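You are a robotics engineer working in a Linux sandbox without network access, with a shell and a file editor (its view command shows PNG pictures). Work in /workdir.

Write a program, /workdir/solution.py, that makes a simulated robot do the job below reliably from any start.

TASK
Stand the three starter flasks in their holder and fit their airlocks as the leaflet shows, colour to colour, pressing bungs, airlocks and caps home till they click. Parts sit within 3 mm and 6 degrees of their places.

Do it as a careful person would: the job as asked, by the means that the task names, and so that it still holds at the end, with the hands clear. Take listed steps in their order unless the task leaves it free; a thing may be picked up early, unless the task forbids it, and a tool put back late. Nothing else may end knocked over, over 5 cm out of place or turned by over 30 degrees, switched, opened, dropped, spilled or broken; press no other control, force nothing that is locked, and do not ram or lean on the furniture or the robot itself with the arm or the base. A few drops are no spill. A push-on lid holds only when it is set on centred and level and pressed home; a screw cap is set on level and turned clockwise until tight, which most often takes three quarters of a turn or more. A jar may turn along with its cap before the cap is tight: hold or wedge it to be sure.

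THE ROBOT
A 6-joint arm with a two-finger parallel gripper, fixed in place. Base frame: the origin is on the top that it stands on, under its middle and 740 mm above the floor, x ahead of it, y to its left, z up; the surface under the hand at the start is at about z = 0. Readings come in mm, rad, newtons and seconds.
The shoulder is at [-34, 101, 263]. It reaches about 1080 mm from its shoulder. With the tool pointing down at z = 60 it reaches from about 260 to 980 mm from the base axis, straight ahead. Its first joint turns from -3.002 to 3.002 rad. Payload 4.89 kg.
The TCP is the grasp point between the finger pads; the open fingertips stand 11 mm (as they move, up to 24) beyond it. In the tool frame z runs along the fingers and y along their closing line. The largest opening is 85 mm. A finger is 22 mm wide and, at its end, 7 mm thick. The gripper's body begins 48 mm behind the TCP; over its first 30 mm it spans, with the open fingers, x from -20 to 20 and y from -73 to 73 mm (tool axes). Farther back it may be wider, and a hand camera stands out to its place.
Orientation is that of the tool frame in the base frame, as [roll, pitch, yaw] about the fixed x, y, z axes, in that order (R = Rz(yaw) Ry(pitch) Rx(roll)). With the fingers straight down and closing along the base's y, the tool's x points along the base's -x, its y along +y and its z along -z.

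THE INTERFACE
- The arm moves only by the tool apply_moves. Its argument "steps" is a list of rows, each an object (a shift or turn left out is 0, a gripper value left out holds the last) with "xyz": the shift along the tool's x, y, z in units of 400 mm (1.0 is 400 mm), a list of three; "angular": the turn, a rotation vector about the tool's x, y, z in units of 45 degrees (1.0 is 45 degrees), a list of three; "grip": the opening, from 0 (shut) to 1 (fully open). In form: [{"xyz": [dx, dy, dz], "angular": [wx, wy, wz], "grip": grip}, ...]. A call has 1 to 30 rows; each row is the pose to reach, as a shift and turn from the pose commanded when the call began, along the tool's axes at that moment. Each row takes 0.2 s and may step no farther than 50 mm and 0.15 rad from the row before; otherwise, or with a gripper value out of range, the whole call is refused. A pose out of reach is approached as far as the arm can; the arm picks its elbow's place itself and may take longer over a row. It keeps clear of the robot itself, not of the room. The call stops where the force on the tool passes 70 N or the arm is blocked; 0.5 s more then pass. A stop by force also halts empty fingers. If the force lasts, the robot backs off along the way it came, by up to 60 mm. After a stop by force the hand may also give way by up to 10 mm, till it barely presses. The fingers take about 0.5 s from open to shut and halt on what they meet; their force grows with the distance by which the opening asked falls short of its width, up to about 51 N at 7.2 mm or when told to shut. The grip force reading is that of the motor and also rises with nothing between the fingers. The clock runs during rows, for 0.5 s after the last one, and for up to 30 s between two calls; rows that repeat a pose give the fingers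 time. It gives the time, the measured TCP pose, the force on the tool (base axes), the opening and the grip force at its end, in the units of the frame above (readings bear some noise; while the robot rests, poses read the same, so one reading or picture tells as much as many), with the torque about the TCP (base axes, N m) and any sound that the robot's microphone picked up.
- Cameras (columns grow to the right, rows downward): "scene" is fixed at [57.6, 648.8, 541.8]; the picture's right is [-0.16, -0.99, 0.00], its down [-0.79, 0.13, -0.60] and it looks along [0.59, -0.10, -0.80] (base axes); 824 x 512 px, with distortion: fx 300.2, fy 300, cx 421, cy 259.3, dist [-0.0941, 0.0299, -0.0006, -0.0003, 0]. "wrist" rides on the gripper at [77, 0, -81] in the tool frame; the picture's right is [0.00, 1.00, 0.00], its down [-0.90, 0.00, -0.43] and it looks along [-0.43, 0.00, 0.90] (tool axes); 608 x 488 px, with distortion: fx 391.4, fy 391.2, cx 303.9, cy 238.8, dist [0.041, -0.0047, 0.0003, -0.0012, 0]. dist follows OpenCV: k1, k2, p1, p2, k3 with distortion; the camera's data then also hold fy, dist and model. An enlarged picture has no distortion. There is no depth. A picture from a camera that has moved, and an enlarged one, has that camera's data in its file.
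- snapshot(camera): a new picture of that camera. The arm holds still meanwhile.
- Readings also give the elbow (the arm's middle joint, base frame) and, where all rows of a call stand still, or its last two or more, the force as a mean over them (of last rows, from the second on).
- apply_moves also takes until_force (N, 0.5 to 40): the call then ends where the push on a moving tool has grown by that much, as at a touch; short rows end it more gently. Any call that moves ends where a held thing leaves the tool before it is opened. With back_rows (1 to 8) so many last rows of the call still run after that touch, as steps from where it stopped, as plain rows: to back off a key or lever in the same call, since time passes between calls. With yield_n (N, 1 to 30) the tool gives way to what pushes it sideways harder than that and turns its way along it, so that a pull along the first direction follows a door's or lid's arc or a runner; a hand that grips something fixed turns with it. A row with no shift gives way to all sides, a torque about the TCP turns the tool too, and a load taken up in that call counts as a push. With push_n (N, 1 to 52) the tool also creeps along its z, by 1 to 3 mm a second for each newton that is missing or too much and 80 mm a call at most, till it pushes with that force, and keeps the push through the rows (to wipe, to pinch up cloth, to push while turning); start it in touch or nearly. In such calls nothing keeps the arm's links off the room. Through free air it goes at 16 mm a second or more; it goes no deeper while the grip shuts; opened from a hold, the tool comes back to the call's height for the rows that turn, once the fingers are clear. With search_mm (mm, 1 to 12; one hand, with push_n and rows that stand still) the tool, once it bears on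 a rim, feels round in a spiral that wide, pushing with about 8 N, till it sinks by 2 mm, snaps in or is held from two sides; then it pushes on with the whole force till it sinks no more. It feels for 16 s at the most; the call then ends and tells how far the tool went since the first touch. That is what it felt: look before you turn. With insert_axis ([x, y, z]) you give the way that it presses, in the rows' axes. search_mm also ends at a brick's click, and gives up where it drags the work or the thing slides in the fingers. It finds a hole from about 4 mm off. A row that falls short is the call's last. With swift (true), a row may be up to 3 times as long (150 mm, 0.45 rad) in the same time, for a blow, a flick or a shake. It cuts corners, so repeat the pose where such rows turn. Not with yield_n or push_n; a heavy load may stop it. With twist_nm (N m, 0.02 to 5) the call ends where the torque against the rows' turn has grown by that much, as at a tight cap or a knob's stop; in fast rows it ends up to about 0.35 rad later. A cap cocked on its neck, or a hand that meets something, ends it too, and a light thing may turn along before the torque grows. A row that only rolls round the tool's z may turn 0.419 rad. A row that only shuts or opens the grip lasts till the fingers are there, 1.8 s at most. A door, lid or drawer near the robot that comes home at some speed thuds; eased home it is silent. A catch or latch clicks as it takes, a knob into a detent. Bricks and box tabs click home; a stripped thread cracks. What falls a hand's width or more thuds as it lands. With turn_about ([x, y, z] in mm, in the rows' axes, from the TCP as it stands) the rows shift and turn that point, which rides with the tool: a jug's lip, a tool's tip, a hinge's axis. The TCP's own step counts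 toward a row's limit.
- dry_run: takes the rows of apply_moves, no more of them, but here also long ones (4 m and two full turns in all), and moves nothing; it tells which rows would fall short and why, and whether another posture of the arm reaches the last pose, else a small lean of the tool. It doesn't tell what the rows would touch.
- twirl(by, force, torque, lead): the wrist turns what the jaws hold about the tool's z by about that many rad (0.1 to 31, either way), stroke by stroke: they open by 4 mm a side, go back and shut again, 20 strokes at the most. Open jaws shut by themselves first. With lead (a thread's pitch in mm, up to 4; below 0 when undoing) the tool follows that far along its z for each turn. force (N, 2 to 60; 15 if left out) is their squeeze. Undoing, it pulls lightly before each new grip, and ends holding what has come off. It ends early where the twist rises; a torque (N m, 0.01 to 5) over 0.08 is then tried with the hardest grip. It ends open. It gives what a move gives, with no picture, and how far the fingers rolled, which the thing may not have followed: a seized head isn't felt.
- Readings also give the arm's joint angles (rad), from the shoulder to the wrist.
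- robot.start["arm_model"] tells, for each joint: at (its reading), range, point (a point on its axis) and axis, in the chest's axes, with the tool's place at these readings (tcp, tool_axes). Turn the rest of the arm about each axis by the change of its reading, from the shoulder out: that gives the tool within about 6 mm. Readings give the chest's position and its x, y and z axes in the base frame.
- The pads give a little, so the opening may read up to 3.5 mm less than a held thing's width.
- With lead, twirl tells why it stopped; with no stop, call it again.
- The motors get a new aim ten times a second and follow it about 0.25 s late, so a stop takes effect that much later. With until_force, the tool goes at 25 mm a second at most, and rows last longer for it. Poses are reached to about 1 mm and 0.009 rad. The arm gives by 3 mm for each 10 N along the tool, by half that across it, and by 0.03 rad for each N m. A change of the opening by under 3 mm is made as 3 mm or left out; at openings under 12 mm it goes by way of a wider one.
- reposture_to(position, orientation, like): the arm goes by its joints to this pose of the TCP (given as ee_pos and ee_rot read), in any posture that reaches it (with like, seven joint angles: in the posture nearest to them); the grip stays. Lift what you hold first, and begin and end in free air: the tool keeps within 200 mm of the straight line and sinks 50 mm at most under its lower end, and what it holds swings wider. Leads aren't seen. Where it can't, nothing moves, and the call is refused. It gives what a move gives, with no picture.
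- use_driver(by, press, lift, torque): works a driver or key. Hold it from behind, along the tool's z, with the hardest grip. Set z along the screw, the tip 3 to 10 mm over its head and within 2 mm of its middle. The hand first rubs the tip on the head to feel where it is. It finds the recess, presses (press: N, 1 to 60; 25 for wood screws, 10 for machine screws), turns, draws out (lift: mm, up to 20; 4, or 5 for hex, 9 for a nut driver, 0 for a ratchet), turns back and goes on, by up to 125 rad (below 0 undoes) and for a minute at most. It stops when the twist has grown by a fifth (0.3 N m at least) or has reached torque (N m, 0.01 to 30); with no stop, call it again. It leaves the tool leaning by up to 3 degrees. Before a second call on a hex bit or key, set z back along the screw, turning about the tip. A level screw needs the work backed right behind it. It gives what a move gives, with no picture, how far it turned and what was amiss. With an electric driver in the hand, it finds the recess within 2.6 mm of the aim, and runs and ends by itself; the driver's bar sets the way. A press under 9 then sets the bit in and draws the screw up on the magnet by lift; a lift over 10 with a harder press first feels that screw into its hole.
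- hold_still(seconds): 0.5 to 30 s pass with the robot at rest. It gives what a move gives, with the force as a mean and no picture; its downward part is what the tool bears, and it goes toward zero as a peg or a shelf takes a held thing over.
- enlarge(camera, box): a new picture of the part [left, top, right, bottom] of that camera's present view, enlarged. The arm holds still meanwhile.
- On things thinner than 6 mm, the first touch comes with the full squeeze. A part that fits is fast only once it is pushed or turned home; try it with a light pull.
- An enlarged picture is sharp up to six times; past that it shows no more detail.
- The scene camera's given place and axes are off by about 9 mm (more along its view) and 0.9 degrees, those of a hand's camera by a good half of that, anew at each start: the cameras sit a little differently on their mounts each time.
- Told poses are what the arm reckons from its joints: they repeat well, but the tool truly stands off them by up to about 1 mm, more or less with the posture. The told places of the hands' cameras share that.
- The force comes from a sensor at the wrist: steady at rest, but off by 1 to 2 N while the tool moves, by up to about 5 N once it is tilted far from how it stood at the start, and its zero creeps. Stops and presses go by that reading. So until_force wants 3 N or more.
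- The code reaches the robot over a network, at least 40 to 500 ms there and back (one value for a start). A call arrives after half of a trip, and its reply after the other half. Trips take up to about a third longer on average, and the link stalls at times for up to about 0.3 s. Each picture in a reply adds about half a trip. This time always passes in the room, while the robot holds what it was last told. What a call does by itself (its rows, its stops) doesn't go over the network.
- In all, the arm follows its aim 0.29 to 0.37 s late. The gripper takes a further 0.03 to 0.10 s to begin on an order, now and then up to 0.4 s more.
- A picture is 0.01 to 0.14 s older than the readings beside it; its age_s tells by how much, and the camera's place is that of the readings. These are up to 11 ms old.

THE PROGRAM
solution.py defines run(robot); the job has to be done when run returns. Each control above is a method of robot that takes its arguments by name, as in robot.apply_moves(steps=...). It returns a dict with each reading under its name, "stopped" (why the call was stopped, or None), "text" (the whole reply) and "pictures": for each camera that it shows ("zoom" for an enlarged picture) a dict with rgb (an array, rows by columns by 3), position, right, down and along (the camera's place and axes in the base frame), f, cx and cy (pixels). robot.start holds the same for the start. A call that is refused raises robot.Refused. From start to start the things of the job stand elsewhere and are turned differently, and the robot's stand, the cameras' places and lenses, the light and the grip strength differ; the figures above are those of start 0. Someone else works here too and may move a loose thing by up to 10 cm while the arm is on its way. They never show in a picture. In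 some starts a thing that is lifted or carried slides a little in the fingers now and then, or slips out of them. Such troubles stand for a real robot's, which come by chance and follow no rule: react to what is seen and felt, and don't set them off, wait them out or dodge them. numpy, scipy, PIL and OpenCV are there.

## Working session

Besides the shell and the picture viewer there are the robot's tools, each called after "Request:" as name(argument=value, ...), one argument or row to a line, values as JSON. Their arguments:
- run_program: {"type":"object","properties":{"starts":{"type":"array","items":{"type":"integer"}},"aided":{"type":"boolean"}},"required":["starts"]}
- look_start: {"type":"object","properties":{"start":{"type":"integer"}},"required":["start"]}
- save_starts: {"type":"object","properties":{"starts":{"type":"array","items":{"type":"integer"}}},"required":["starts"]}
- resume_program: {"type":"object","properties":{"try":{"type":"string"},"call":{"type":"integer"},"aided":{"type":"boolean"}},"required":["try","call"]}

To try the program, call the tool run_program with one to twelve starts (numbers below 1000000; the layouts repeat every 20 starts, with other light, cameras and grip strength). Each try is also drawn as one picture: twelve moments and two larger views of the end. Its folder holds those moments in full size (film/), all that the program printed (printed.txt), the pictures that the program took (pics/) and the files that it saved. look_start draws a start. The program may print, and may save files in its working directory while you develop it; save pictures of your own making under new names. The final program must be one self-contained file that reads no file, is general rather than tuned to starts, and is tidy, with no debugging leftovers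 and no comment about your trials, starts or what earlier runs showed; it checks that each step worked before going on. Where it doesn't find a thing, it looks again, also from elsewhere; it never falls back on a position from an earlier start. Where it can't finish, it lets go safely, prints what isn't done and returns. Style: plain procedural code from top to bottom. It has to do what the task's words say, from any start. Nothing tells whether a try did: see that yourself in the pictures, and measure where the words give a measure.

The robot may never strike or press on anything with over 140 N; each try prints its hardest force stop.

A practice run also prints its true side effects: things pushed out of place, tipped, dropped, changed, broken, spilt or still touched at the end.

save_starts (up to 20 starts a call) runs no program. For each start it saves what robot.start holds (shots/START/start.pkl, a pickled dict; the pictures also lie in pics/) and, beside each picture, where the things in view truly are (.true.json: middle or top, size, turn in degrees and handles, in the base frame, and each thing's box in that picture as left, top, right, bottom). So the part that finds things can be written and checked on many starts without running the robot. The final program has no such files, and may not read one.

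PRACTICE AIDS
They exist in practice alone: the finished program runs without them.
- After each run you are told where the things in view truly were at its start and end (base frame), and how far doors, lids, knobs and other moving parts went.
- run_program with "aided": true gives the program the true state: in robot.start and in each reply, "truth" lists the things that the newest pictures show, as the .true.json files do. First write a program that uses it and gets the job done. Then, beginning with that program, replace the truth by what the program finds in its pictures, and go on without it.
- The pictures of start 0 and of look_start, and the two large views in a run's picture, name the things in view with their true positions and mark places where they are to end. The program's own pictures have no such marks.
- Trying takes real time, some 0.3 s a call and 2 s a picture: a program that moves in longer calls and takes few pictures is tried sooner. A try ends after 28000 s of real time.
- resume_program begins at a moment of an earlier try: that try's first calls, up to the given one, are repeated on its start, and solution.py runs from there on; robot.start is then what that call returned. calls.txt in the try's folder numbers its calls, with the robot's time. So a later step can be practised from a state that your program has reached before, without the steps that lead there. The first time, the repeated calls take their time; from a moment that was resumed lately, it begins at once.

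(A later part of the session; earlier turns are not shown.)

```bash
cd /workdir; cat dev/p1_geometry.py
```

```text
"""Stand three flasks in their holder, then fit bungs, airlocks, bells and caps, colour to colour.

Lengths are in mm, angles in rad, forces in N. A thing is a dict with its kind, its colour and its
pose: "o" is the middle of its lower end and "R" its axes, of which z runs up through it.
"""
import itertools
import types

import cv2
import numpy as np
from scipy.sparse.csgraph import dijkstra
from scipy.spatial.transform import Rotation

S = types.SimpleNamespace()  # what is known of the robot and the bench
UP = np.array([0.0, 0.0, 1.0])
COLOURS = ("red", "yellow", "blue")


class Trouble(Exception):
    """A step did not work."""


# ---------------------------------------------------------------- shapes of the things

# Each part is a stack of cones: (lower height, its radius, upper height, its radius, how it looks).
CONES = {
    "flask": [(0, 36, 10, 42.5, "glass"), (10, 42.5, 59.5, 29.45, "glass"), (59.5, 29.45, 81.6, 22.95, "colour"),
              (81.6, 22.95, 103, 17, "glass"), (103, 17, 140, 18.5, "glass")],
    "bung": [(0, 12.3, 6.8, 14.55, "colour"), (6.8, 14.55, 21, 14.55, "colour"), (21, 19.5, 31, 19.5, "colour"),
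             (31, 19.5, 32, 18.5, "colour")],
    "airlock": [(0, 3.45, 8, 4.65, "grey"), (8, 4.65, 28, 4.65, "grey"), (28, 9.6, 35, 17, "grey"),
                (35, 17.65, 48.8, 17.65, "colour"), (48.8, 17.05, 94, 17.05, "grey")],
    "bell": [(0, 11, 40, 11, "grey"), (40, 11, 42, 9, "grey")],
    "cap": [(0, 20.2, 11, 20.2, "colour"), (11, 20.2, 12, 19.2, "colour")],
}
# The outline that the hand keeps clear of: (heights, radii).
OUTLINE = {
    "flask": ((0, 8, 14, 103, 140), (36, 42.5, 42.5, 19, 19)),
    "bung": ((0, 18, 32), (14, 19.5, 19.5)),
    "airlock": ((0, 25, 33, 94), (4.5, 5, 17, 17)),
    "bell": ((0, 42), (11, 11)),
    "cap": ((0, 12), (20.2, 20.2)),
}
# A part on its side: (the rise of its axis, the height of its lower end's middle).
LYING = {"flask": (-0.18, 43.6), "bung": (0.33, 11.3), "airlock": (0, 17), "bell": (0, 11), "cap": (0, 20.2)}
PITCH, POCKET_FLOOR, HOLDER_TOP = 108.0, 6.0, 22.0
STAND_SIZE = np.array([184.0, 56.0, 36.0])
LEAFLET_WIDTH, LEAFLET_LENGTH, LEAFLET_LEAN = 420.0, 297.0, 0.47
# The holder's x runs from red to blue and its y toward the wall. The arm stays short of the wall
# and above the gear that stands at both ends of the bench: boxes as (low corner, high corner).
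WALL = 440.0
BENCH_GEAR = [((470, -30, 0), (640, 160, 106)), ((640, -20, 0), (1300, 440, 275)),
              ((-1100, -360, 0), (-600, 0, 250))]
UNSEEN = [((-420, -350, 0), (640, 440, 150)), ((-340, 240, 0), (300, 440, 275))]  # until it has been looked at
WORK_AREA = ((-470.0, -345.0), (530.0, 430.0))


def unit(v):
    return v / np.linalg.norm(v, axis=-1, keepdims=True)


def turn(rotation_vector):
    return Rotation.from_rotvec(rotation_vector).as_matrix()


def turn_vector(R):
    return Rotation.from_matrix(R).as_rotvec()


def angle_between(a, b):
    return np.arccos(np.clip(np.sum(unit(a) * unit(b), -1), -1, 1))


def align(a, b):
    """The smallest turn that takes direction a to direction b."""
    normal = np.cross(a, b)
    if np.linalg.norm(normal) < 1e-9:
        normal = np.cross(a, [0.6, 0.48, 0.64])
    return turn(unit(normal) * angle_between(a, b))


def level(yaw):
    return np.array([np.cos(yaw), np.sin(yaw), 0.0])


def lying_axis(kind, heading):
    return np.cos(LYING[kind][0]) * heading + np.sin(LYING[kind][0]) * UP


def new_thing(kind, colour, o, R):
    return {"kind": kind, "colour": colour, "o": np.array(o, float), "R": R, "state": "loose"}


def known_things():
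    """All things whose place is known, but for the bells that are inside their airlocks."""
    return [S.holder] + S.fixtures + [part for part in S.parts if part["state"] != "lost"
                                      and (part["kind"], part["state"]) != ("bell", "fitted")]


def name_of(thing):
    return "bell" if thing["kind"] == "bell" else f"{thing['colour']} {thing['kind']}"


def axis_of(thing):
    return thing["R"][:, 2]


def is_upright(thing):
    return bool(axis_of(thing)[2] > 0.95)


def yaw_of(thing):
    return np.arctan2(thing["R"][1, 0], thing["R"][0, 0])


def length_of(thing):
    return OUTLINE[thing["kind"]][0][-1]


def on_axis(thing, height):
    return thing["o"] + height * axis_of(thing)


def middle_of(thing):
    return on_axis(thing, length_of(thing) / 2)


def turned_round(thing):
    """The same thing with its ends exchanged."""
    return dict(thing, o=on_axis(thing, length_of(thing)), R=thing["R"] * (1, -1, -1))


def to_world(thing, points):
    return thing["o"] + np.asarray(points, float) @ thing["R"].T


def to_local(thing, points):
    return (points - thing["o"]) @ thing["R"]


def circle(radius, height, count):
    a = np.arange(count) * 2 * np.pi / count
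    return np.stack([radius * np.cos(a), radius * np.sin(a), np.full(count, float(height))], 1)


def pocket_x(colour):
    return (COLOURS.index(colour) - 1) * PITCH


def box_distance(points, low, high):
    d = np.maximum(np.asarray(low) - points, points - np.asarray(high))
    return np.linalg.norm(np.maximum(d, 0), axis=-1) + np.minimum(d.max(-1), 0)


def distance_to(thing, points):
    """About how far the points lie outside a thing."""
    p = to_local(thing, points)
    if thing["kind"] == "holder":
        block = box_distance(p, (-163, -69, -20), (163, 55, HOLDER_TOP))
        brackets = box_distance(p, (-185, -20, -20), (185, 20, 12))
        across = np.hypot(p[..., 0] - PITCH * np.clip(np.round(p[..., 0] / PITCH), -1, 1), p[..., 1])
        return np.maximum(np.minimum(block, brackets), np.minimum(41 - across, p[..., 2] - POCKET_FLOOR))
    if thing["kind"] == "stand":
        return box_distance(p, STAND_SIZE * (-0.5, -0.5, -1), STAND_SIZE * (0.5, 0.5, 1))
    if thing["kind"] == "leaflet":
        block = box_distance(p, (-LEAFLET_WIDTH / 2 - 4, -6, -20), (LEAFLET_WIDTH / 2 + 4, 200, 270))
        return np.maximum(block, p[..., 2] * np.sin(LEAFLET_LEAN) - p[..., 1] * np.cos(LEAFLET_LEAN) - 6)
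    heights, radii = OUTLINE[thing["kind"]]
    out = np.hypot(p[..., 0], p[..., 1]) - np.interp(p[..., 2], heights, radii)
    beyond = np.maximum(-p[..., 2], p[..., 2] - heights[-1])
    return np.hypot(np.maximum(out, 0), np.maximum(beyond, 0)) + np.minimum(np.maximum(out, beyond), 0)


def is_on_bench(place, rolled):
    """Whether a part can be at a place: over the table, farther along its front if it has rolled, and not in the
    robot's foot, the gear or the leaflet's pictures."""
    bench = to_local(S.holder, place)
    more = np.array([130.0 * (rolled and bench[1] < 0), 0])
    return (np.all(bench[:2] > WORK_AREA[0] - more) and np.all(bench[:2] < WORK_AREA[1] + more)
            and np.linalg.norm(place[:2]) > 135 and all(box_distance(bench, *box) > 0 for box in BENCH_GEAR)
            and all(distance_to(thing, place) > -10 for thing in S.fixtures if thing["kind"] == "leaflet"))


def skin(thing):
    """Points on a part's surface, in its own axes."""
    heights, radii = OUTLINE[thing["kind"]]
    levels = np.union1d(heights, np.arange(0, heights[-1], 24))
    return np.vstack([circle(np.interp(h, heights, radii), h, 12) for h in levels])


# ---------------------------------------------------------------- the arm

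SHOULDER = np.array([60.0, 0.0, 263.0])
UPPER_ARM, FOREARM, SIDE_OFFSET, WRIST_OFFSET, TOOL_LENGTH = 425.0, 392.0, 134.0, 100.0, 242.0
PLATE = ((-135, -215, 67), (152, 132, 102))  # overhangs the robot's foot
JOINT_LOW = np.array([-2.9, -1.6, 0.16, -1.1, 0.35, -2.98])
JOINT_HIGH = np.array([2.9, 1.9, 2.73, 4.7, 2.79, 2.98])
# Balls that cover the links: (along the upper arm, along the forearm, sideways, along the wrist, radius).
ARM_BALLS = np.array(
    [(x, 0, 138, 0, 56) for x in range(85, 426, 68)]
    + [(425, 0, n, 0, 58) for n in (50, 95)]
    + [(425, x, 7, 0, 46) for x in range(0, 393, 49)]
    + [(425, x, 10, 0, 66) for x in range(147, 393, 35)]
    + [(425, 392, 50, 0, 45), (425, 392, 95, 0, 44)]
    + [(425, 392, 134, u, 45) for u in (-20, 20, 60, 100)], float)


def arm_axes(q):
    """For rows of joint angles: the directions of the links, the TCP and the tool's axes."""
    base, shoulder, elbow, pitch, swing, roll = (q[:, i:i + 1] for i in range(6))
    ahead = np.hstack([np.cos(base), np.sin(base), 0 * base])
    side = np.cross(UP, ahead)
    upper = np.sin(shoulder) * ahead + np.cos(shoulder) * UP
    fore = np.sin(shoulder + elbow) * ahead + np.cos(shoulder + elbow) * UP
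    wrist = np.cos(shoulder + elbow - pitch) * ahead - np.sin(shoulder + elbow - pitch) * UP
    z = np.cos(swing) * side + np.sin(swing) * np.cross(side, wrist)
    x = -wrist * np.cos(roll) - np.cross(z, wrist) * np.sin(roll)
    p = SHOULDER + UPPER_ARM * upper + FOREARM * fore + SIDE_OFFSET * side + WRIST_OFFSET * wrist + TOOL_LENGTH * z
    return np.stack([upper, fore, side, wrist], 1), p, np.stack([x, np.cross(z, x), z], -1)


def joints_for(p, R):
    """Joint angles for rows of tool poses, with the elbow up; they are out of range where a pose is out of reach."""
    x, z = R[..., 0], R[..., 2]
    w = p - TOOL_LENGTH * z - SHOULDER
    with np.errstate(invalid="ignore"):
        base = np.arctan2(w[..., 1], w[..., 0]) - np.arcsin(SIDE_OFFSET / np.hypot(w[..., 0], w[..., 1]))
    ahead = np.stack([np.cos(base), np.sin(base), 0 * base], -1)
    dip = np.arctan2(-np.sum(z * ahead, -1), -z[..., 2])
    wrist = np.cos(dip)[..., None] * ahead - np.sin(dip)[..., None] * UP
    out, up = np.sum((w - WRIST_OFFSET * wrist) * ahead, -1), (w - WRIST_OFFSET * wrist)[..., 2]
    elbow = np.arccos(np.clip((out ** 2 + up ** 2 - UPPER_ARM ** 2 - FOREARM ** 2) / (2 * UPPER_ARM * FOREARM), -1, 1))
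    shoulder = np.arctan2(out, up) - np.arctan2(FOREARM * np.sin(elbow), UPPER_ARM + FOREARM * np.cos(elbow))
    swing = angle_between(z, np.cross(UP, ahead))
    roll = np.arctan2(np.sum(np.cross(x, wrist) * z, -1), -np.sum(wrist * x, -1))
    q = np.stack([base, shoulder, elbow, shoulder + elbow - dip, swing, roll], -1)
    centre = (JOINT_LOW + JOINT_HIGH) / 2
    return (q - centre + np.pi) % (2 * np.pi) - np.pi + centre


def in_range(q):
    return np.all((q >= JOINT_LOW) & (q <= JOINT_HIGH), -1)


def elbow_room(q):
    """For rows of joint angles: how much nearer to the wall the elbow, which stands out sideways, may come.

    The arm is mounted so that it can always turn while its upper arm stands upright."""
    housing = to_local(S.holder, SHOULDER + (UPPER_ARM, 0, 188, 0) @ arm_axes(q)[0])
    return max(WALL - S.doubt - 66, to_local(S.holder, SHOULDER)[1] + 189) - housing[:, 1]


def fingertip(opening):
    """How far the fingertips stand beyond the TCP."""
    return np.interp(opening, (0, 20, 30, 41, 60, 85), (23.7, 24, 23.3, 22.2, 18.6, 11))


def hand_balls(opening):
    """Balls that cover the hand, as (x, y, z, radius) in the tool's axes; the 24 of the fingers come first."""
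    y, z = opening / 2, fingertip(opening)
    fingers = [(x * (11 - r), side * (y + r), z - back, r) for side in (-1, 1) for x in (-1, 0, 1)
               for back, r in ((3, 3.2), (9, 5.6), (19, 6.8), (31, 7))]
    links = [(x, side * (y + out), z - back, r) for side in (-1, 1) for x in (-7, 7)
             for out, back, r in ((11, 42, 11), (19, 54, 13))]
    knuckles = [(x, side * 44, depth, 19) for side in (-1, 1) for x in (-4, 4) for depth in (-62, -92)]
    body = [(0, 0, -72, 26), (0, 0, -105, 41), (0, 0, -140, 43), (0, 0, -175, 44), (0, 0, -215, 44), (0, 0, -262, 45),
            (82, 0, -92, 28), (50, 0, -110, 24), (-36, 0, -88, 22), (-36, 0, -104, 22)]
    return np.array(fingers + links + knuckles + body, float)


def clearance(q, opening, held=None, touching=()):
    """For rows of joint angles: how far the fingers and their load stay from all that they aren't meant to be
    touching, and how far the rest of the arm stays from everything."""
    links, p, R = arm_axes(q)
    hand = hand_balls(opening)
    fine = 24
    if held is not None:
        points = to_world(held, skin(held))
        hand = np.vstack([np.c_[points, np.zeros(len(points))], hand])
        fine += len(points)
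    hand_points = p[:, None] + hand[:, :3] @ R.transpose(0, 2, 1)
    arm_points = SHOULDER + ARM_BALLS[:, :4] @ links
    points = np.concatenate([hand_points, arm_points], 1)
    radii = np.r_[hand[:, 3], ARM_BALLS[:, 4]]

    # Gaps count several times over where the hand has to come close: to the table, and to what it handles.
    bench = to_local(S.holder, points)
    d = points[..., 2] - radii
    d[:, :fine] = 4 * d[:, :fine] + 2
    d = np.minimum(d, WALL - S.doubt - bench[..., 1] - radii)
    for low, high in S.keep_out:
        d = np.minimum(d, box_distance(bench, low, high) - radii)
    foot = np.maximum(np.hypot(points[..., 0], points[..., 1]) - 155, points[..., 2] - 70)
    mast = np.hypot(points[..., 0] + 90, points[..., 1] + 170) - 35
    d = np.minimum(d, np.minimum.reduce([foot, box_distance(points, *PLATE), mast]) - radii)
    for thing in known_things():
        if thing is not S.held:
            handled = any(thing is other for other in touching)
            near = points[..., 2] - radii < (330 if thing["kind"] == "leaflet" else thing["o"][2] + 200)
            near[:, :fine] &= not handled
            gaps = distance_to(thing, points[near]) - radii[np.nonzero(near)[1]]
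            d[near] = np.minimum(d[near], gaps * (3 if handled and thing["kind"] in CONES else 1))

    own = np.r_[:fine:5, fine:len(hand)]
    gaps = np.linalg.norm(hand_points[:, own, None] - arm_points[:, None, :16], axis=-1)
    gaps = (gaps - hand[own, 3, None] - ARM_BALLS[:16, 4]).min((1, 2))
    pedestal = (np.hypot(hand_points[..., 0] - SHOULDER[0], hand_points[..., 1]) - 75 - hand[:, 3]).min(1)
    return d[:, :fine].min(1), np.minimum.reduce([d[:, fine:].min(1), gaps - 6, pedestal])
```

```bash
cd /workdir; cat dev/p4_plan.py
```

```text
# ---------------------------------------------------------------- planning

STEPS = ("flask", "bung", "airlock", "bell", "cap")
SEATS = {"flask": 0.0, "bung": 120.0, "airlock": 124.0, "bell": 158.0, "cap": 209.0}  # over the flask's bottom
# Ways to hold a part: (its width there, the lowest height that the fingertips reach, how far they reach past its axis,
# the hand's leans from that axis in degrees, a drawback).
HOLDS = {
    "flask": [(35, 113, 14, (0, 15, 30, 45), 0)],
    "bung": [(38, 22, 0, (0, 12, 24, 36), 0), (38, 22, 5, (50, 65, 80), 20)],
    "airlock": [(33.5, 52, 9, (45, 60, 75, 90), 0), (33.5, 66, 9, (45, 60, 75, 90), 8), (33.5, 38, 9, (60, 75, 90), 8),
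                (33.5, 76, 0, (0, 20), 0), (33.5, 44, 9, (105, 120, 135), 20), (33.5, 58, 4, (60, 75, 90, 105, 120), 25)],
    "bell": [(21.5, 33, 0, (0,), 0), (21.5, 32, 0, (12,), 12), (21.5, 30, 0, (24, 36), 12), (21.5, 29, 3.5, (50, 65), 30)],
    "cap": [(41, 1.5, 0, (0, 12, 24, 36), 0), (41, 1.5, 5, (50, 65), 20)],
}
# Further ways, only to draw a part out of a corner or to turn it over.
MAKESHIFT_HOLDS = {
    "flask": [(35, 113, 7, (45, 53, 60), 10), (35, 101, 9, (75, 90, 105, 120), 30), (59, 60, 9, (75, 90, 105), 70)],
    "bung": [(29, 6, 5, (90, 105, 120, 135), 30)],
    "airlock": [(33.5, 82, 9, (60, 75, 90, 105), 45), (33.5, 82, 4, (60, 75, 90, 105), 55), (8.5, 2, 5, (75, 90, 105), 60)],
    "bell": [(21.5, 22, 3.5, (50, 65), 10), (21.5, 12, 5, (75, 90, 105, 120, 135), 30)],
    "cap": [(41, -15, 7, (120, 135), 30)],
}
# The flasks are a tight fit. In the middle pocket one comes to rest leaning: (shift, turn) in the holder's axes.
POCKET_FIT = {"red": ((0, 0.7, 0), (0, 0, 0)), "yellow": ((-1.8, -1.7, 2.8), (-0.058, 0.061, 0)),
              "blue": ((0, 0, 0), (0, 0, 0))}
STAND_OFF, HOVER = 70.0, 46.0
ONE_FINGER = 30.0  # the opening at which one finger goes into an airlock and the other stays outside


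def part_named(kind, colour):
    return next(part for part in S.parts if (part["kind"], part["colour"]) == (kind, colour))


def column(colour):
    return [thing for thing in known_things() if thing["colour"] == colour and thing["state"] == "fitted"]


def seat_of(part):
    """The part as it is to end: in or on its flask once that stands, and else where that flask is to stand."""
    base = part_named("flask", part["colour"])
    if base["state"] != "fitted":
        shift, twist = POCKET_FIT[part["colour"]]
        base = {"o": to_world(S.holder, np.add(shift, (pocket_x(part["colour"]), 0, POCKET_FLOOR))),
                "R": S.holder["R"] @ turn(twist)}
    return dict(part, o=on_axis(base, SEATS[part["kind"]]), R=base["R"], state="fitted", drawback=0)


def release_pose(grasp, goal):
    """Where a part is let go. The fingers don't fit into an airlock, so a bell is let go from the rim's height:
    plumb over its seat, and a little uphill of that where the airlock leans."""
    if goal["kind"] == "bell" and goal["state"] == "fitted":
        rim = SEATS["airlock"] + CONES["airlock"][-1][2] - SEATS["bell"]
        return dict(goal, o=goal["o"] + (rim + 2 - grasp["lowest"]) * unit(UP - 0.4 * axis_of(goal)))
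    return goal


def grasps_for(part, holds):
    """The part's pose in the tool's axes, for each way to hold it."""
    grasps = []
    for hold in holds:
        width, lowest, past, leans, drawback = hold
        for lean in np.radians(np.union1d(leans, np.negative(leans))):
            R = turn([0, np.pi + lean, 0])
            x = 6 * np.sign(lean) * (past < 7)
            height = lowest + past * abs(np.cos(lean)) + (11 - abs(x)) * abs(np.sin(lean))
            grip = np.array([x, 0, fingertip(width) - past])
            cost = drawback + (0 if part["kind"] == "airlock" else 15 * abs(lean))
            grasps.append(dict(part, o=grip - height * R[:, 2], R=R, lowest=lowest, height=height, width=width, cost=cost,
                               firm=hold in HOLDS[part["kind"]]))
    return sorted(grasps, key=lambda grasp: grasp["cost"])


def end_grasps(part):
    """The same for taking a short part that lies on its side by its two ends."""
    length = length_of(part)
    return [dict(part, o=np.array([x, side * length / 2, fingertip(length) - 7]), R=turn([side * np.pi / 2, 0, 0]),
                 lowest=0, height=length / 2, width=length, cost=70, firm=False)
            for x in (0, -6, 6) for side in (-1, 1) if length < 60 and abs(axis_of(part)[2]) < 0.5]


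def hand_pose(pose, grasp, spins=0.0):
    """The tool's pose that brings a grasped part to a pose, turned about its own axis by each of the spins."""
    R = pose["R"] @ turn(np.multiply.outer(spins, UP)) @ grasp["R"].T
    return pose["o"] - R @ grasp["o"], R


def crowding(p, R, opening, held, touching, least):
    """For rows of tool poses: a cost that grows near things and near the joints' limits; infinite if too near."""
    q = joints_for(p, R)
    cost, valid = np.full(len(q), np.inf), in_range(q)
    if valid.any():
        q = q[valid]
        fingers, rest = clearance(q, opening, held, touching)
        cramp = np.maximum(0.25 - np.minimum(q - JOINT_LOW, JOINT_HIGH - q), 0).sum(1)
        cost[valid] = (np.interp(fingers - least, (-2, 0, 6), (70, 18, 0), left=np.inf)
                       + np.interp(rest, (3, 7, 28), (70, 21, 0), left=np.inf)
                       + np.interp(elbow_room(q), (0, 14), (40, 0), left=np.inf) + 60 * cramp)
    return cost


def way_up(pose):
    """The way in which a part is lifted from a pose: along its axis or plumb, and away from the robot's plate."""
    out = axis_of(pose) if pose["state"] == "fitted" or is_upright(pose) else UP
    points = to_world(pose, skin(pose))
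    gaps = (points - np.clip(points, *PLATE)) * (1, 1, 0)
    if pose["state"] == "loose" and gaps.any() and np.linalg.norm(gaps, axis=1).min() < 22:
        return unit(out + unit(gaps.mean(0)))
    return out


def plan_reach(part, pose, grasp, spins=np.arange(48) * np.pi / 24):
    """The best way for the hand to be at a part's pose: free to come or go empty, and free to go or come loaded."""
    fitted = pose["state"] == "fitted"
    touching = [part] + (column(part["colour"]) if fitted else [])
    supports = touching + [S.holder] + S.fixtures
    out, width = way_up(pose), grasp["width"]
    p, R = hand_pose(pose, grasp, spins)
    cost = 8 * angle_between(R[..., 2], -UP) + crowding(p, R, width, None, touching, 2)
    if fitted and part["kind"] == "flask":  # it will be turned either way in its pocket
        cost = np.max([np.roll(cost, k) for k in range(-2, 3)], 0)
    least, i = -2, cost.argmin()
    if pose is part and np.isfinite(cost[i]):  # it may stay as close to things as it is now
        least = min(least, clearance(joints_for(p[i:i + 1], R[i:i + 1]), width, grasp, supports)[0][0] - 2)
    for height in (HOVER, HOVER / 2, 8):
        live = np.isfinite(cost)
        if not live.any():
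            return None
        cost[live] += crowding(p[live] + height * out, R[live], width, grasp, supports, least) / 3
    live = np.isfinite(cost)
    p, R, spins, cost = p[live], R[live], spins[live], cost[live]
    best = None
    for spare, rise, drawback in ((18, 0, 0), (18, 1, 4), (9, 0, 14), (9, 1, 18), (5.5, 0, 45)):
        if len(p) and (best is None or best["cost"] > cost.min() + drawback):
            away = STAND_OFF * unit(rise * UP - R[..., 2])
            total = cost + drawback + np.max([crowding(p + share * away, R, width + spare, None, touching, 2)
                                              for share in (0, 0.15, 0.35, 0.6, 1)], 0)
            detours = np.linalg.norm((joints_for(p, R) - joints_for(S.aim_p, S.aim_R)) * JOINT_LEVER, axis=1)
            i = np.argmin(total + detours / 250)
            if total[i] < (np.inf if best is None else best["cost"]):
                best = {"cost": total[i], "spin": spins[i], "away": away[i], "out": out, "opening": width + spare}
    return best


def plan_move(part, goals, least=np.inf):
    """The best (grasp, way to pick the part up, goal) for taking it to one of the goals, or None if none costs less."""
    best = None
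    makeshift = goals[0]["state"] == "loose" and (part["kind"] in ("flask", "airlock") or not is_upright(part))
    holds = HOLDS[part["kind"]] + MAKESHIFT_HOLDS[part["kind"]] * makeshift
    for grasp in grasps_for(part, holds) + end_grasps(part) * makeshift:
        pick = plan_reach(part, part, grasp) if grasp["cost"] < least else None
        for goal in goals:
            cost = np.inf if pick is None else grasp["cost"] + pick["cost"] + goal["drawback"]
            place = plan_reach(part, release_pose(grasp, goal), grasp) if cost < least else None
            if place is not None and cost + place["cost"] < least:
                best, least = (grasp, pick, goal), cost + place["cost"]
    return best


def plan_push(flask, shift):
    """The best way to shift a flask with the shut fingers' tips, just above the holder: the tool's last pose, the
    direction of the push and the way off."""
    goal = dict(flask, o=flask["o"] + shift, R=np.array([unit(shift), np.cross(UP, unit(shift)), UP]).T)
    best = (np.inf,)
    for lean, roll, spin in itertools.product((0.35, 0.6, 0.85), (0, np.pi / 2, -np.pi / 2), 0.45 * np.arange(-2, 3)):
        axes, edge = turn([0, np.pi - lean, 0]) @ turn(roll * UP), 7 if roll else 11
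        height = HOLDER_TOP - POCKET_FLOOR + 5 + 2 * edge * np.sin(lean)
        touch = np.array([-np.interp(height, (10, 59.5), (42.2, 29.2)), 0, height])
        tcp = touch - turn([0, np.pi - lean, 0]) @ (-edge, 0, fingertip(0))
        push = dict(flask, o=-tcp @ axes, R=axes.T, width=0)
        way = plan_reach(flask, goal, push, np.array([spin]))
        if way is not None and (cost := way["cost"] + height + 40 * abs(spin)) < best[0]:
            best = cost, *hand_pose(goal, push, spin), turn(spin * UP) @ unit(shift), way["away"]
    if len(best) == 1:
        raise Trouble("there is no room to centre it")
    return best[1:]


def plan_walk(bell, shift, uphill):
    """The tool's pose that sets the edge of one fingertip on a bell in its airlock, as nearly along a shift as can be.

    The hand leans as little as its reach allows. If it can, it takes the bell by its uphill or downhill side, as asked."""
    seat = seat_of(bell)
    axis = axis_of(seat)
    start = dict(seat, o=seat["o"] - shift / 2, R=np.array([unit(shift), np.cross(axis, unit(shift)), axis]).T)
    flips = (np.pi, 0) if (np.cross(axis, shift)[2] > 0) == uphill else (0, np.pi)
    for (lean, aside), flip, spin in itertools.product(((0.05, 4.3), (0.25, 2), (0.42, 0.5)), flips, (0, 0.45, 0.9)):
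        R = turn([0, np.pi, 0]) @ turn([-lean, 0, 0])
        edge = np.array([0, ONE_FINGER / 2, fingertip(ONE_FINGER)])
        touch = dict(bell, o=edge + R @ (0, aside, -length_of(bell)), R=R, width=ONE_FINGER)
        way = plan_reach(bell, start, touch, flip + np.array([spin, -spin]))
        if way is not None:
            return hand_pose(start, touch, way["spin"])
    raise Trouble("there is no room to centre it")


def free_spots(part):
    """Poses on the bare table at which a part is easy to take and out of the way."""
    grid = to_world(S.holder, grid_of((-400, -240), (400, 300), 0, 20.0)).reshape(-1, 3)
    others = [thing for thing in known_things() if thing is not part] + [seat_of(f) for f in S.parts if f["kind"] == "flask"]
    room = np.min([distance_to(thing, grid + z * UP) for thing in others for z in (10, 100)], 0)
    reach = np.linalg.norm(grid[:, :2], axis=1)
    cost = (4 * np.maximum(110 - room, 0) + 2 * np.maximum(abs(reach - 560) - 120, 0)
            + 0.1 * np.linalg.norm(grid - part["o"], axis=1))
    kind, standing, lying = part["kind"], [], []
    for _ in range(3):
        place = grid[cost.argmin()]
        cost[np.linalg.norm(grid - place, axis=1) < 90] = np.inf
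        standing.append(dict(part, o=place, R=np.eye(3), state="loose", drawback=0))
        lying.append(dict(part, o=place + LYING[kind][1] * UP + length_of(part) / 2 * unit(place), state="loose", flat=True,
                          R=align(UP, lying_axis(kind, -unit(place))), drawback=0 if kind == "airlock" else 60 + 60 * part["moves"]))
    return lying if kind == "airlock" else standing + lying * (not is_upright(part))


def is_in_the_way(part):
    """Whether a loose part lies where a flask is to stand, or would be hard to take once the flasks stand there."""
    points = to_world(part, skin(part))
    flasks = [other for other in S.parts if other["kind"] == "flask" and other["state"] != "fitted" and other is not part]
    if not flasks or distance_to(S.holder, points).min() > 45:
        return False
    if any(distance_to(seat_of(flask), points).min() < 8 for flask in flasks):
        return True
    earlier = [other for other in S.parts if STEPS.index(other["kind"]) < STEPS.index(part["kind"])]
    present = [dict(other) for other in earlier]
    for other in earlier:
        other.update(seat_of(other))
    plan = plan_move(part, [seat_of(part)])
    for other, state in zip(earlier, present):
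        other.update(state)
    return bool(earlier) and (plan is None or plan[0]["cost"] + plan[1]["cost"] > 45)
```

```bash
cd /workdir; sed -n 1,330p dev/p5_job.py
```

```text
# ---------------------------------------------------------------- looking about

# Places on the bench, in the holder's axes, whose views together cover it.
BENCH_VIEWS = ((-240, -130), (30, -140), (300, -130), (300, 210), (30, 130), (-240, 210))
SEEN = 0.3  # the least likeness of a part that is where it is thought to be


def view(target, distance, earlier=(), along=None):
    """A list with a picture of a place, taken from another side than the earlier ones; empty if there is no way."""
    sides = [unit(camera(pic)[0] - target) for pic in earlier]
    for nearness in (1, 0.8):
        try:
            travel(*viewpoint(target, nearness * distance, sides, along))
        except Trouble:
            continue
        return [take_picture()]
    return []


def view_bench(earlier=()):
    places = [to_world(S.holder, (x, y, 0)) for x, y in BENCH_VIEWS]
    pics = []
    while places:
        nearest = int(np.argmin([np.linalg.norm(place - S.p) for place in places]))
        pics += view(places.pop(nearest), 480, earlier)
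    return pics


def locate_holder():
    """Find the holder from afar, with either camera and from ever higher up, and then from close by."""
    for attempt in range(6):
        name = ("scene", "wrist")[attempt % 2]
        slide(np.r_[S.p[:2], max(S.p[2], 360 + 20 * attempt)], step=ROW_MM)
        far = classify(prepare(S.robot.snapshot(camera=name)["pictures"][name], name == "wrist"), S.cast)
        fit, S.holder = find_holder([far])
        if fit > 0.1:
            adjust([far], [on_table(S.holder)], (4, 3, 2))
            close = view(S.holder["o"], 480)
            fit, S.holder = find_holder(close or [far], cell=5.0)
            if fit > 0.25:
                adjust(close or [far], [on_table(S.holder, 20)], (14, 8, 4) if close else (4, 3, 2))
                return close
    raise Trouble("the holder was not found")


def calibrate_camera(pics):
    """Find how the camera sits on the hand from views of the holder; begin anew from other guesses while few edges fit."""
    first, fits = dict(S.holder), []
    for attempt in range(10):
        S.mount = S.random.normal(size=6) * MOUNT_DOUBT * (attempt > 0)
        S.holder.update(first)
        fitting = adjust(pics, [on_table(S.holder)], (22, 14, 8, 6, 3, 2), calibrate=True)[0]
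        fits.append((fitting, S.mount, dict(S.holder)))
        if fitting > 180 * len(pics):
            break
    _, S.mount, S.holder = max(fits, key=lambda fit: fit[0])
    S.mount_slack = 2.0


def survey():
    """Find the holder, the parts and the fixtures, and how the camera sits on the hand."""
    close = locate_holder()
    S.doubt = 15.0
    wide = view_bench()
    for _ in range(2):
        close += view(S.holder["o"], 340, close)
    pics = wide + close
    if len(pics) < 2:
        raise Trouble("the arm could not look over the bench")
    S.cast = measure_cast(pics)
    for pic in pics:
        classify(pic, S.cast)
    calibrate_camera(pics)
    find_fixtures(pics)
    S.parts = [dict(new_thing(kind, colour, S.holder["o"], np.eye(3)), state="lost", failures=0, moves=0)
               for kind in ("flask", "bung", "cap", "airlock", "bell") for colour in COLOURS]
    found = [part for part in S.parts if find_part(pics, part)]
    adjust(pics, [on_table(S.holder)] + [at_rest(part) for part in found], (4, 3, 2), calibrate=True)
    if len(found) < len(S.parts):
        pics += view_bench(wide)
        for part in S.parts:
            if part["state"] == "lost":
                find_part(pics, part)
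    S.keep_out, S.doubt = BENCH_GEAR, 0.0


def look_along(part):
    """See which way round a bell or a cap is, from one of its ends."""
    if part["kind"] in ("bell", "cap"):
        for pic in view(middle_of(part), 280, along=axis_of(part)):
            adjust([pic], [at_rest(part)], (10, 5, 3, 2))
            tell_ends(pic, part)


def search(part, fallen=True):
    """Look for a part round the place where it was, on its seat if it was over that, and then all over the bench."""
    last, part["state"] = middle_of(part), "lost"
    pics = []
    for distance in (400, 340, 440):
        pics += view(last * (1, 1, 0), distance, pics)
        if len(pics) > 1 and find_part(pics, part, last, fallen):
            break
    else:
        over_seat = np.linalg.norm(to_local(seat_of(part), last)[:2]) < 50
        if not (over_seat and find_on_seat(part) or find_part(view_bench(pics) + pics, part, None, True)):
            raise Trouble("it was not found")
    if part["state"] == "fitted":
        centre_bell(part)
    else:
        look_along(part)


def shows_bell(pics, seat):
    """Whether the white top of a bell shows inside an airlock; it stands out most in blue light."""
    rings = to_world(seat, [circle(r, length_of(seat), 24) for r in (1.5, 3, 4.5, 6, 15)])
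    blue = np.array([sample(pic["rgb"], project(pic, rings))[..., 2] for pic in pics])
    return np.percentile(blue[:, :-1], 15) > min(1.14 * np.median(blue[:, -1]), 238)


def bell_offset(part):
    """How far a bell stands off the middle of its airlock, in an enlarged view down that; None if it doesn't show."""
    seat = seat_of(part)
    for pic in (pic for distance in (200, 240, 175) for pic in view(on_axis(seat, 50), distance, along=axis_of(seat))):
        box = np.tile(project(pic, on_axis(seat, 50)), 2) + (-65, -52, 65, 52)
        box = np.clip(box, 0, np.tile(pic["outside"].shape[::-1], 2)).astype(int).tolist()
        zoom = prepare(S.robot.enlarge(camera="wrist", box=box)["pictures"]["zoom"], True)
        rim = find_circles(zoom, seat, ((17.05, ENTRY["bell"], 1),), 25)[1]
        fit, top = find_circles(zoom, dict(seat, o=seat["o"] + rim), ((9, 42, 1), (11, 40, 1), (8, 42, -1), (10, 41, -1)), 8)
        glaring = np.median(sample(zoom["rgb"], project(zoom, to_world(seat, circle(5, 42, 24)))[None])) > 248
        if fit > (0.58 if glaring else 0.95):  # a glare hides the inner one of its two edges
            for thing in column(part["colour"]):
                thing["o"] = thing["o"] + rim
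            return top
    return None


def find_on_seat(part):
    """See whether a part has dropped onto its own seat."""
    if part["kind"] == "flask" or part_named(STEPS[STEPS.index(part["kind"]) - 1], part["colour"])["state"] != "fitted":
        return False
    seat = seat_of(part)
    pics = view(on_axis(seat, length_of(seat)), 240)
    if part["kind"] == "bell":
        part.update(seat, state="fitted" if pics and shows_bell(pics, seat) else "lost")
    elif pics:
        pics += view(middle_of(seat), 240, pics)
        part.update(seat, o=on_axis(seat, ENTRY[part["kind"]] / 2), state="seated")
        adjust(pics, [freedom([part], part["o"], seat["R"], (1, 1, 6), (0.05, 0.05, 0))], (16, 8, 4, 2))
        if weigh(*likeness(pics, part)) < SEEN:
            part["state"] = "lost"
    return part["state"] != "lost"


def look_again(part, sightings=1):
    """See in a new picture whether a loose part is still where it was seen, and else find it anew.

    The more often it was seen there, the less likeness it takes to believe that."""
    pics, before = [take_picture()], dict(part)

    def has_stayed():
        return all(np.linalg.norm(on_axis(part, h) - on_axis(before, h)) < 5 for h in (0, length_of(part)))

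    adjust(pics, [at_rest(part)], (12, 6, 3, 2))
    if weigh(*likeness(pics, part)) < SEEN - 0.12 * sightings * has_stayed():
        part.update(before)
        fallen = part["kind"] != "airlock" and not is_upright(part)
        if fallen or not find_part(pics, part, middle_of(part)):
            search(part, fallen)
            return False
    if has_stayed():
        tell_ends(pics[0], part)
    return has_stayed()


def measure_column(pics, colour, lean=0.003):
    parts = column(colour)
    adjust(pics, [freedom(parts, parts[0]["o"], np.eye(3), (0.7, 0.7, 0.2), (lean, lean, 0))], (8, 4, 2, 2))


def look_at_load(part, goal):
    """Measure in one picture how the held part sits in the fingers and where the things stand that it goes into.

    That it has slid down or swung between the fingers is believed only where this fits the picture clearly better."""
    pics, start, grip = [take_picture()], dict(part), on_axis(part, S.grasp["height"])
    down_the_neck = part["kind"] == "flask" and unit(camera(pics[0])[0] - grip) @ axis_of(part) > 0.9  # shows no height
    slid, swung = 0 if down_the_neck else 0.92, 0.95 if S.grasp["tries"] > 1 else 0.77
    fits = []
    for drop, swing, belief in ((0, 0, 1), (5, 0, slid), (10, 0, slid), (2, 0.14, swung), (2, -0.14, swung)):
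        pivot, twist, shift = grip - drop * UP, turn(swing * S.R[:, 1]), 3 if drop else 1.5
        part.update(o=pivot + twist @ (start["o"] - grip), R=twist @ start["R"])
        group = freedom([part], pivot, S.R, (shift, 0.5, shift), (0.005, 0.06 if swing else 0.005, 0.005))
        fits.append((belief * (adjust(pics, [group], (12, 6, 3, 2))[0] + 20), dict(part)))
    part.update(max(fits, key=lambda fit: fit[0])[1])
    S.grasp.update(o=(part["o"] - S.p) @ S.R, R=S.R.T @ part["R"])
    if goal["state"] == "fitted" and part["kind"] != "flask":
        measure_column(pics, part["colour"])


# ---------------------------------------------------------------- handling

GIVE = np.array([0.2, 0.2, 0.4])  # mm for each N, along the tool's axes
ENTRY = {"flask": 16.0, "bung": 20.0, "airlock": 28.0, "bell": 60.0, "cap": 9.0}  # how far a part goes into or over its seat
PLAY = {"bung": 2.0, "airlock": 1.1, "cap": 0.9}  # how far off its seat a part still finds its way
PRESS = 62.0  # the hardest push for a click


def fills_hand(grasp):
    return max(grasp["width"] - 12, 4) < S.width < grasp["width"] + 5


def check_hold():
    if not fills_hand(S.grasp):
        raise Trouble("it slipped from the fingers")


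def back_off():
    """Leave the close quarters that the hand has gone into."""
    way, S.way_out = S.way_out, None
    if way is not None:
        slide(S.aim_p + way, step=17)


def pick_up(part, goals):
    """Take a part in a grasp that suits one of the goals; gives that goal."""
    for sightings in range(1, 7):
        plan = plan_move(part, goals)
        if plan is None:
            raise Trouble("there is no room to take it")
        grasp, pick, goal = plan
        p, R = hand_pose(part, grasp, pick["spin"])
        S.opening = pick["opening"]
        travel(p + pick["away"], R)
        if look_again(part, sightings):
            break
    else:
        raise Trouble("it is not where it was seen")
    p, R = hand_pose(part, grasp, pick["spin"])
    steer(p + 0.5 * pick["away"], R, step=18)
    S.way_out = pick["away"]
    if not steer(p, R, until_force=8):
        raise Trouble("the fingers met something")
    set_opening(0)
    if not fills_hand(grasp):
        set_opening(pick["opening"])
        raise Trouble("the fingers did not take it")
    shift, twist = (p - S.p) @ S.R * (1, 0, 1), turn(turn_vector(S.R.T @ R) * (0, 1, 0))  # the pads set the rest right
    S.grasp = dict(grasp, o=twist @ grasp["o"] + shift, R=twist @ grasp["R"], tries=0, origin=dict(part))
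    S.held, S.way_out, part["state"] = part, HOVER * pick["out"], "held"
    back_off()
    check_hold()
    return goal


def bring(pose, *heights, **options):
    """Take the held part straight to one height over a pose after the other, with the least turn of the hand."""
    R = align(axis_of(S.held), axis_of(pose)) @ S.R
    out = axis_of(pose) if pose["state"] == "fitted" else UP
    poses = [(S.aim_p, S.aim_R)]
    for height in heights:
        p = pose["o"] + height * out - R @ S.grasp["o"]
        poses += straight(*poses[-1], p + S.aim_p - S.p, R @ S.R.T @ S.aim_R, 20)
    return send(poses[1:], **options)


def carry(part, goal):
    """Bring the held part over its goal, true to it by sight; gives the pose at which to let go, and the way off."""
    S.grasp["tries"] += 1
    for _ in range(4 if goal["state"] == "fitted" else 1):
        pose = release_pose(S.grasp, seat_of(part) if goal["state"] == "fitted" else goal)
        place = plan_reach(part, pose, S.grasp)
        if place is None:
            raise Trouble("there is no room to put it down")
        p, R = hand_pose(pose, S.grasp, place["spin"])
        travel(p + HOVER * place["out"], R)
        check_hold()
        before = part["o"]
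        look_at_load(part, goal)
        if np.linalg.norm(part["o"] - before) < 5:
            break
    S.way_out = HOVER * place["out"]
    return release_pose(S.grasp, seat_of(part) if goal["state"] == "fitted" else goal), place


def height_over(pose):
    return (S.held["o"] - pose["o"]) @ axis_of(pose)


def press(axis, rest):
    """Press along an axis, harder step by step and with no force across it, till it clicks."""
    for force in np.linspace(0, PRESS, 9)[1:]:
        if S.clicked or not slide(S.aim_p + S.R @ (GIVE * ((S.force - rest - force * axis) @ S.R))):
            break


def feel_in(part, seat):
    """Lower the held part into its seat. Where it meets the rim, try the likeliest spot that is left."""
    entry, play = ENTRY[part["kind"]], PLAY[part["kind"]]
    grid = grid_of((-8, -4), (8.1, 4.1), 0, 1 / 3).reshape(-1, 3)
    chances = np.exp(-np.linalg.norm(grid / (1.5, 0.8, 1), axis=1))  # the fingers hold it truest along their closing line
    nearby = np.exp(-(np.linalg.norm(grid[:, None] - grid, axis=-1) / play) ** 4)
    spots = seat["o"] + grid[:, :2] @ [np.cross(S.R[:, 1], axis_of(seat)), S.R[:, 1]]
    for _ in range(12):
        spot = dict(seat, o=spots[np.argmax(nearby @ chances)])
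        bring(spot, height_over(seat) + 1.5, height_over(seat) + 1, -6, until_force=5)
        check_hold()
        if S.clicked or height_over(seat) < entry - 4:
            return
        if height_over(seat) > entry + 6:
            break
        chances *= 1 - 0.9 * nearby[np.linalg.norm(spots - part["o"], axis=1).argmin()]
    raise Trouble("it did not go in")


def settle(seat):
    """A flask has sixteen flats and sinks deepest at one turn for each: set it down at several turns to find that.

    Where it has to lean, its foot is swung to the pocket's wall on the low side as it goes down."""
    axis, pivot, p, R = axis_of(seat), S.held["o"], S.aim_p, S.aim_R
    swing = turn(0.35 * np.cross(axis, UP))

    def height_at(spin, deepest):
        twist = turn(spin * axis)
        turned, lifted = pivot + twist @ (p - pivot), S.aim_p + (p - S.aim_p) @ axis * axis
        send([(lifted, S.aim_R)] * 2 + straight(lifted, S.aim_R, turned, twist @ R, 20)
             + [(turned - depth * axis, twist @ R) for depth in (0, 7, 12)]
             + [(turned - depth * axis, swing @ twist @ R) for depth in (13, 15, 18, deepest, deepest)])
        check_hold()
        return height_over(seat)
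```

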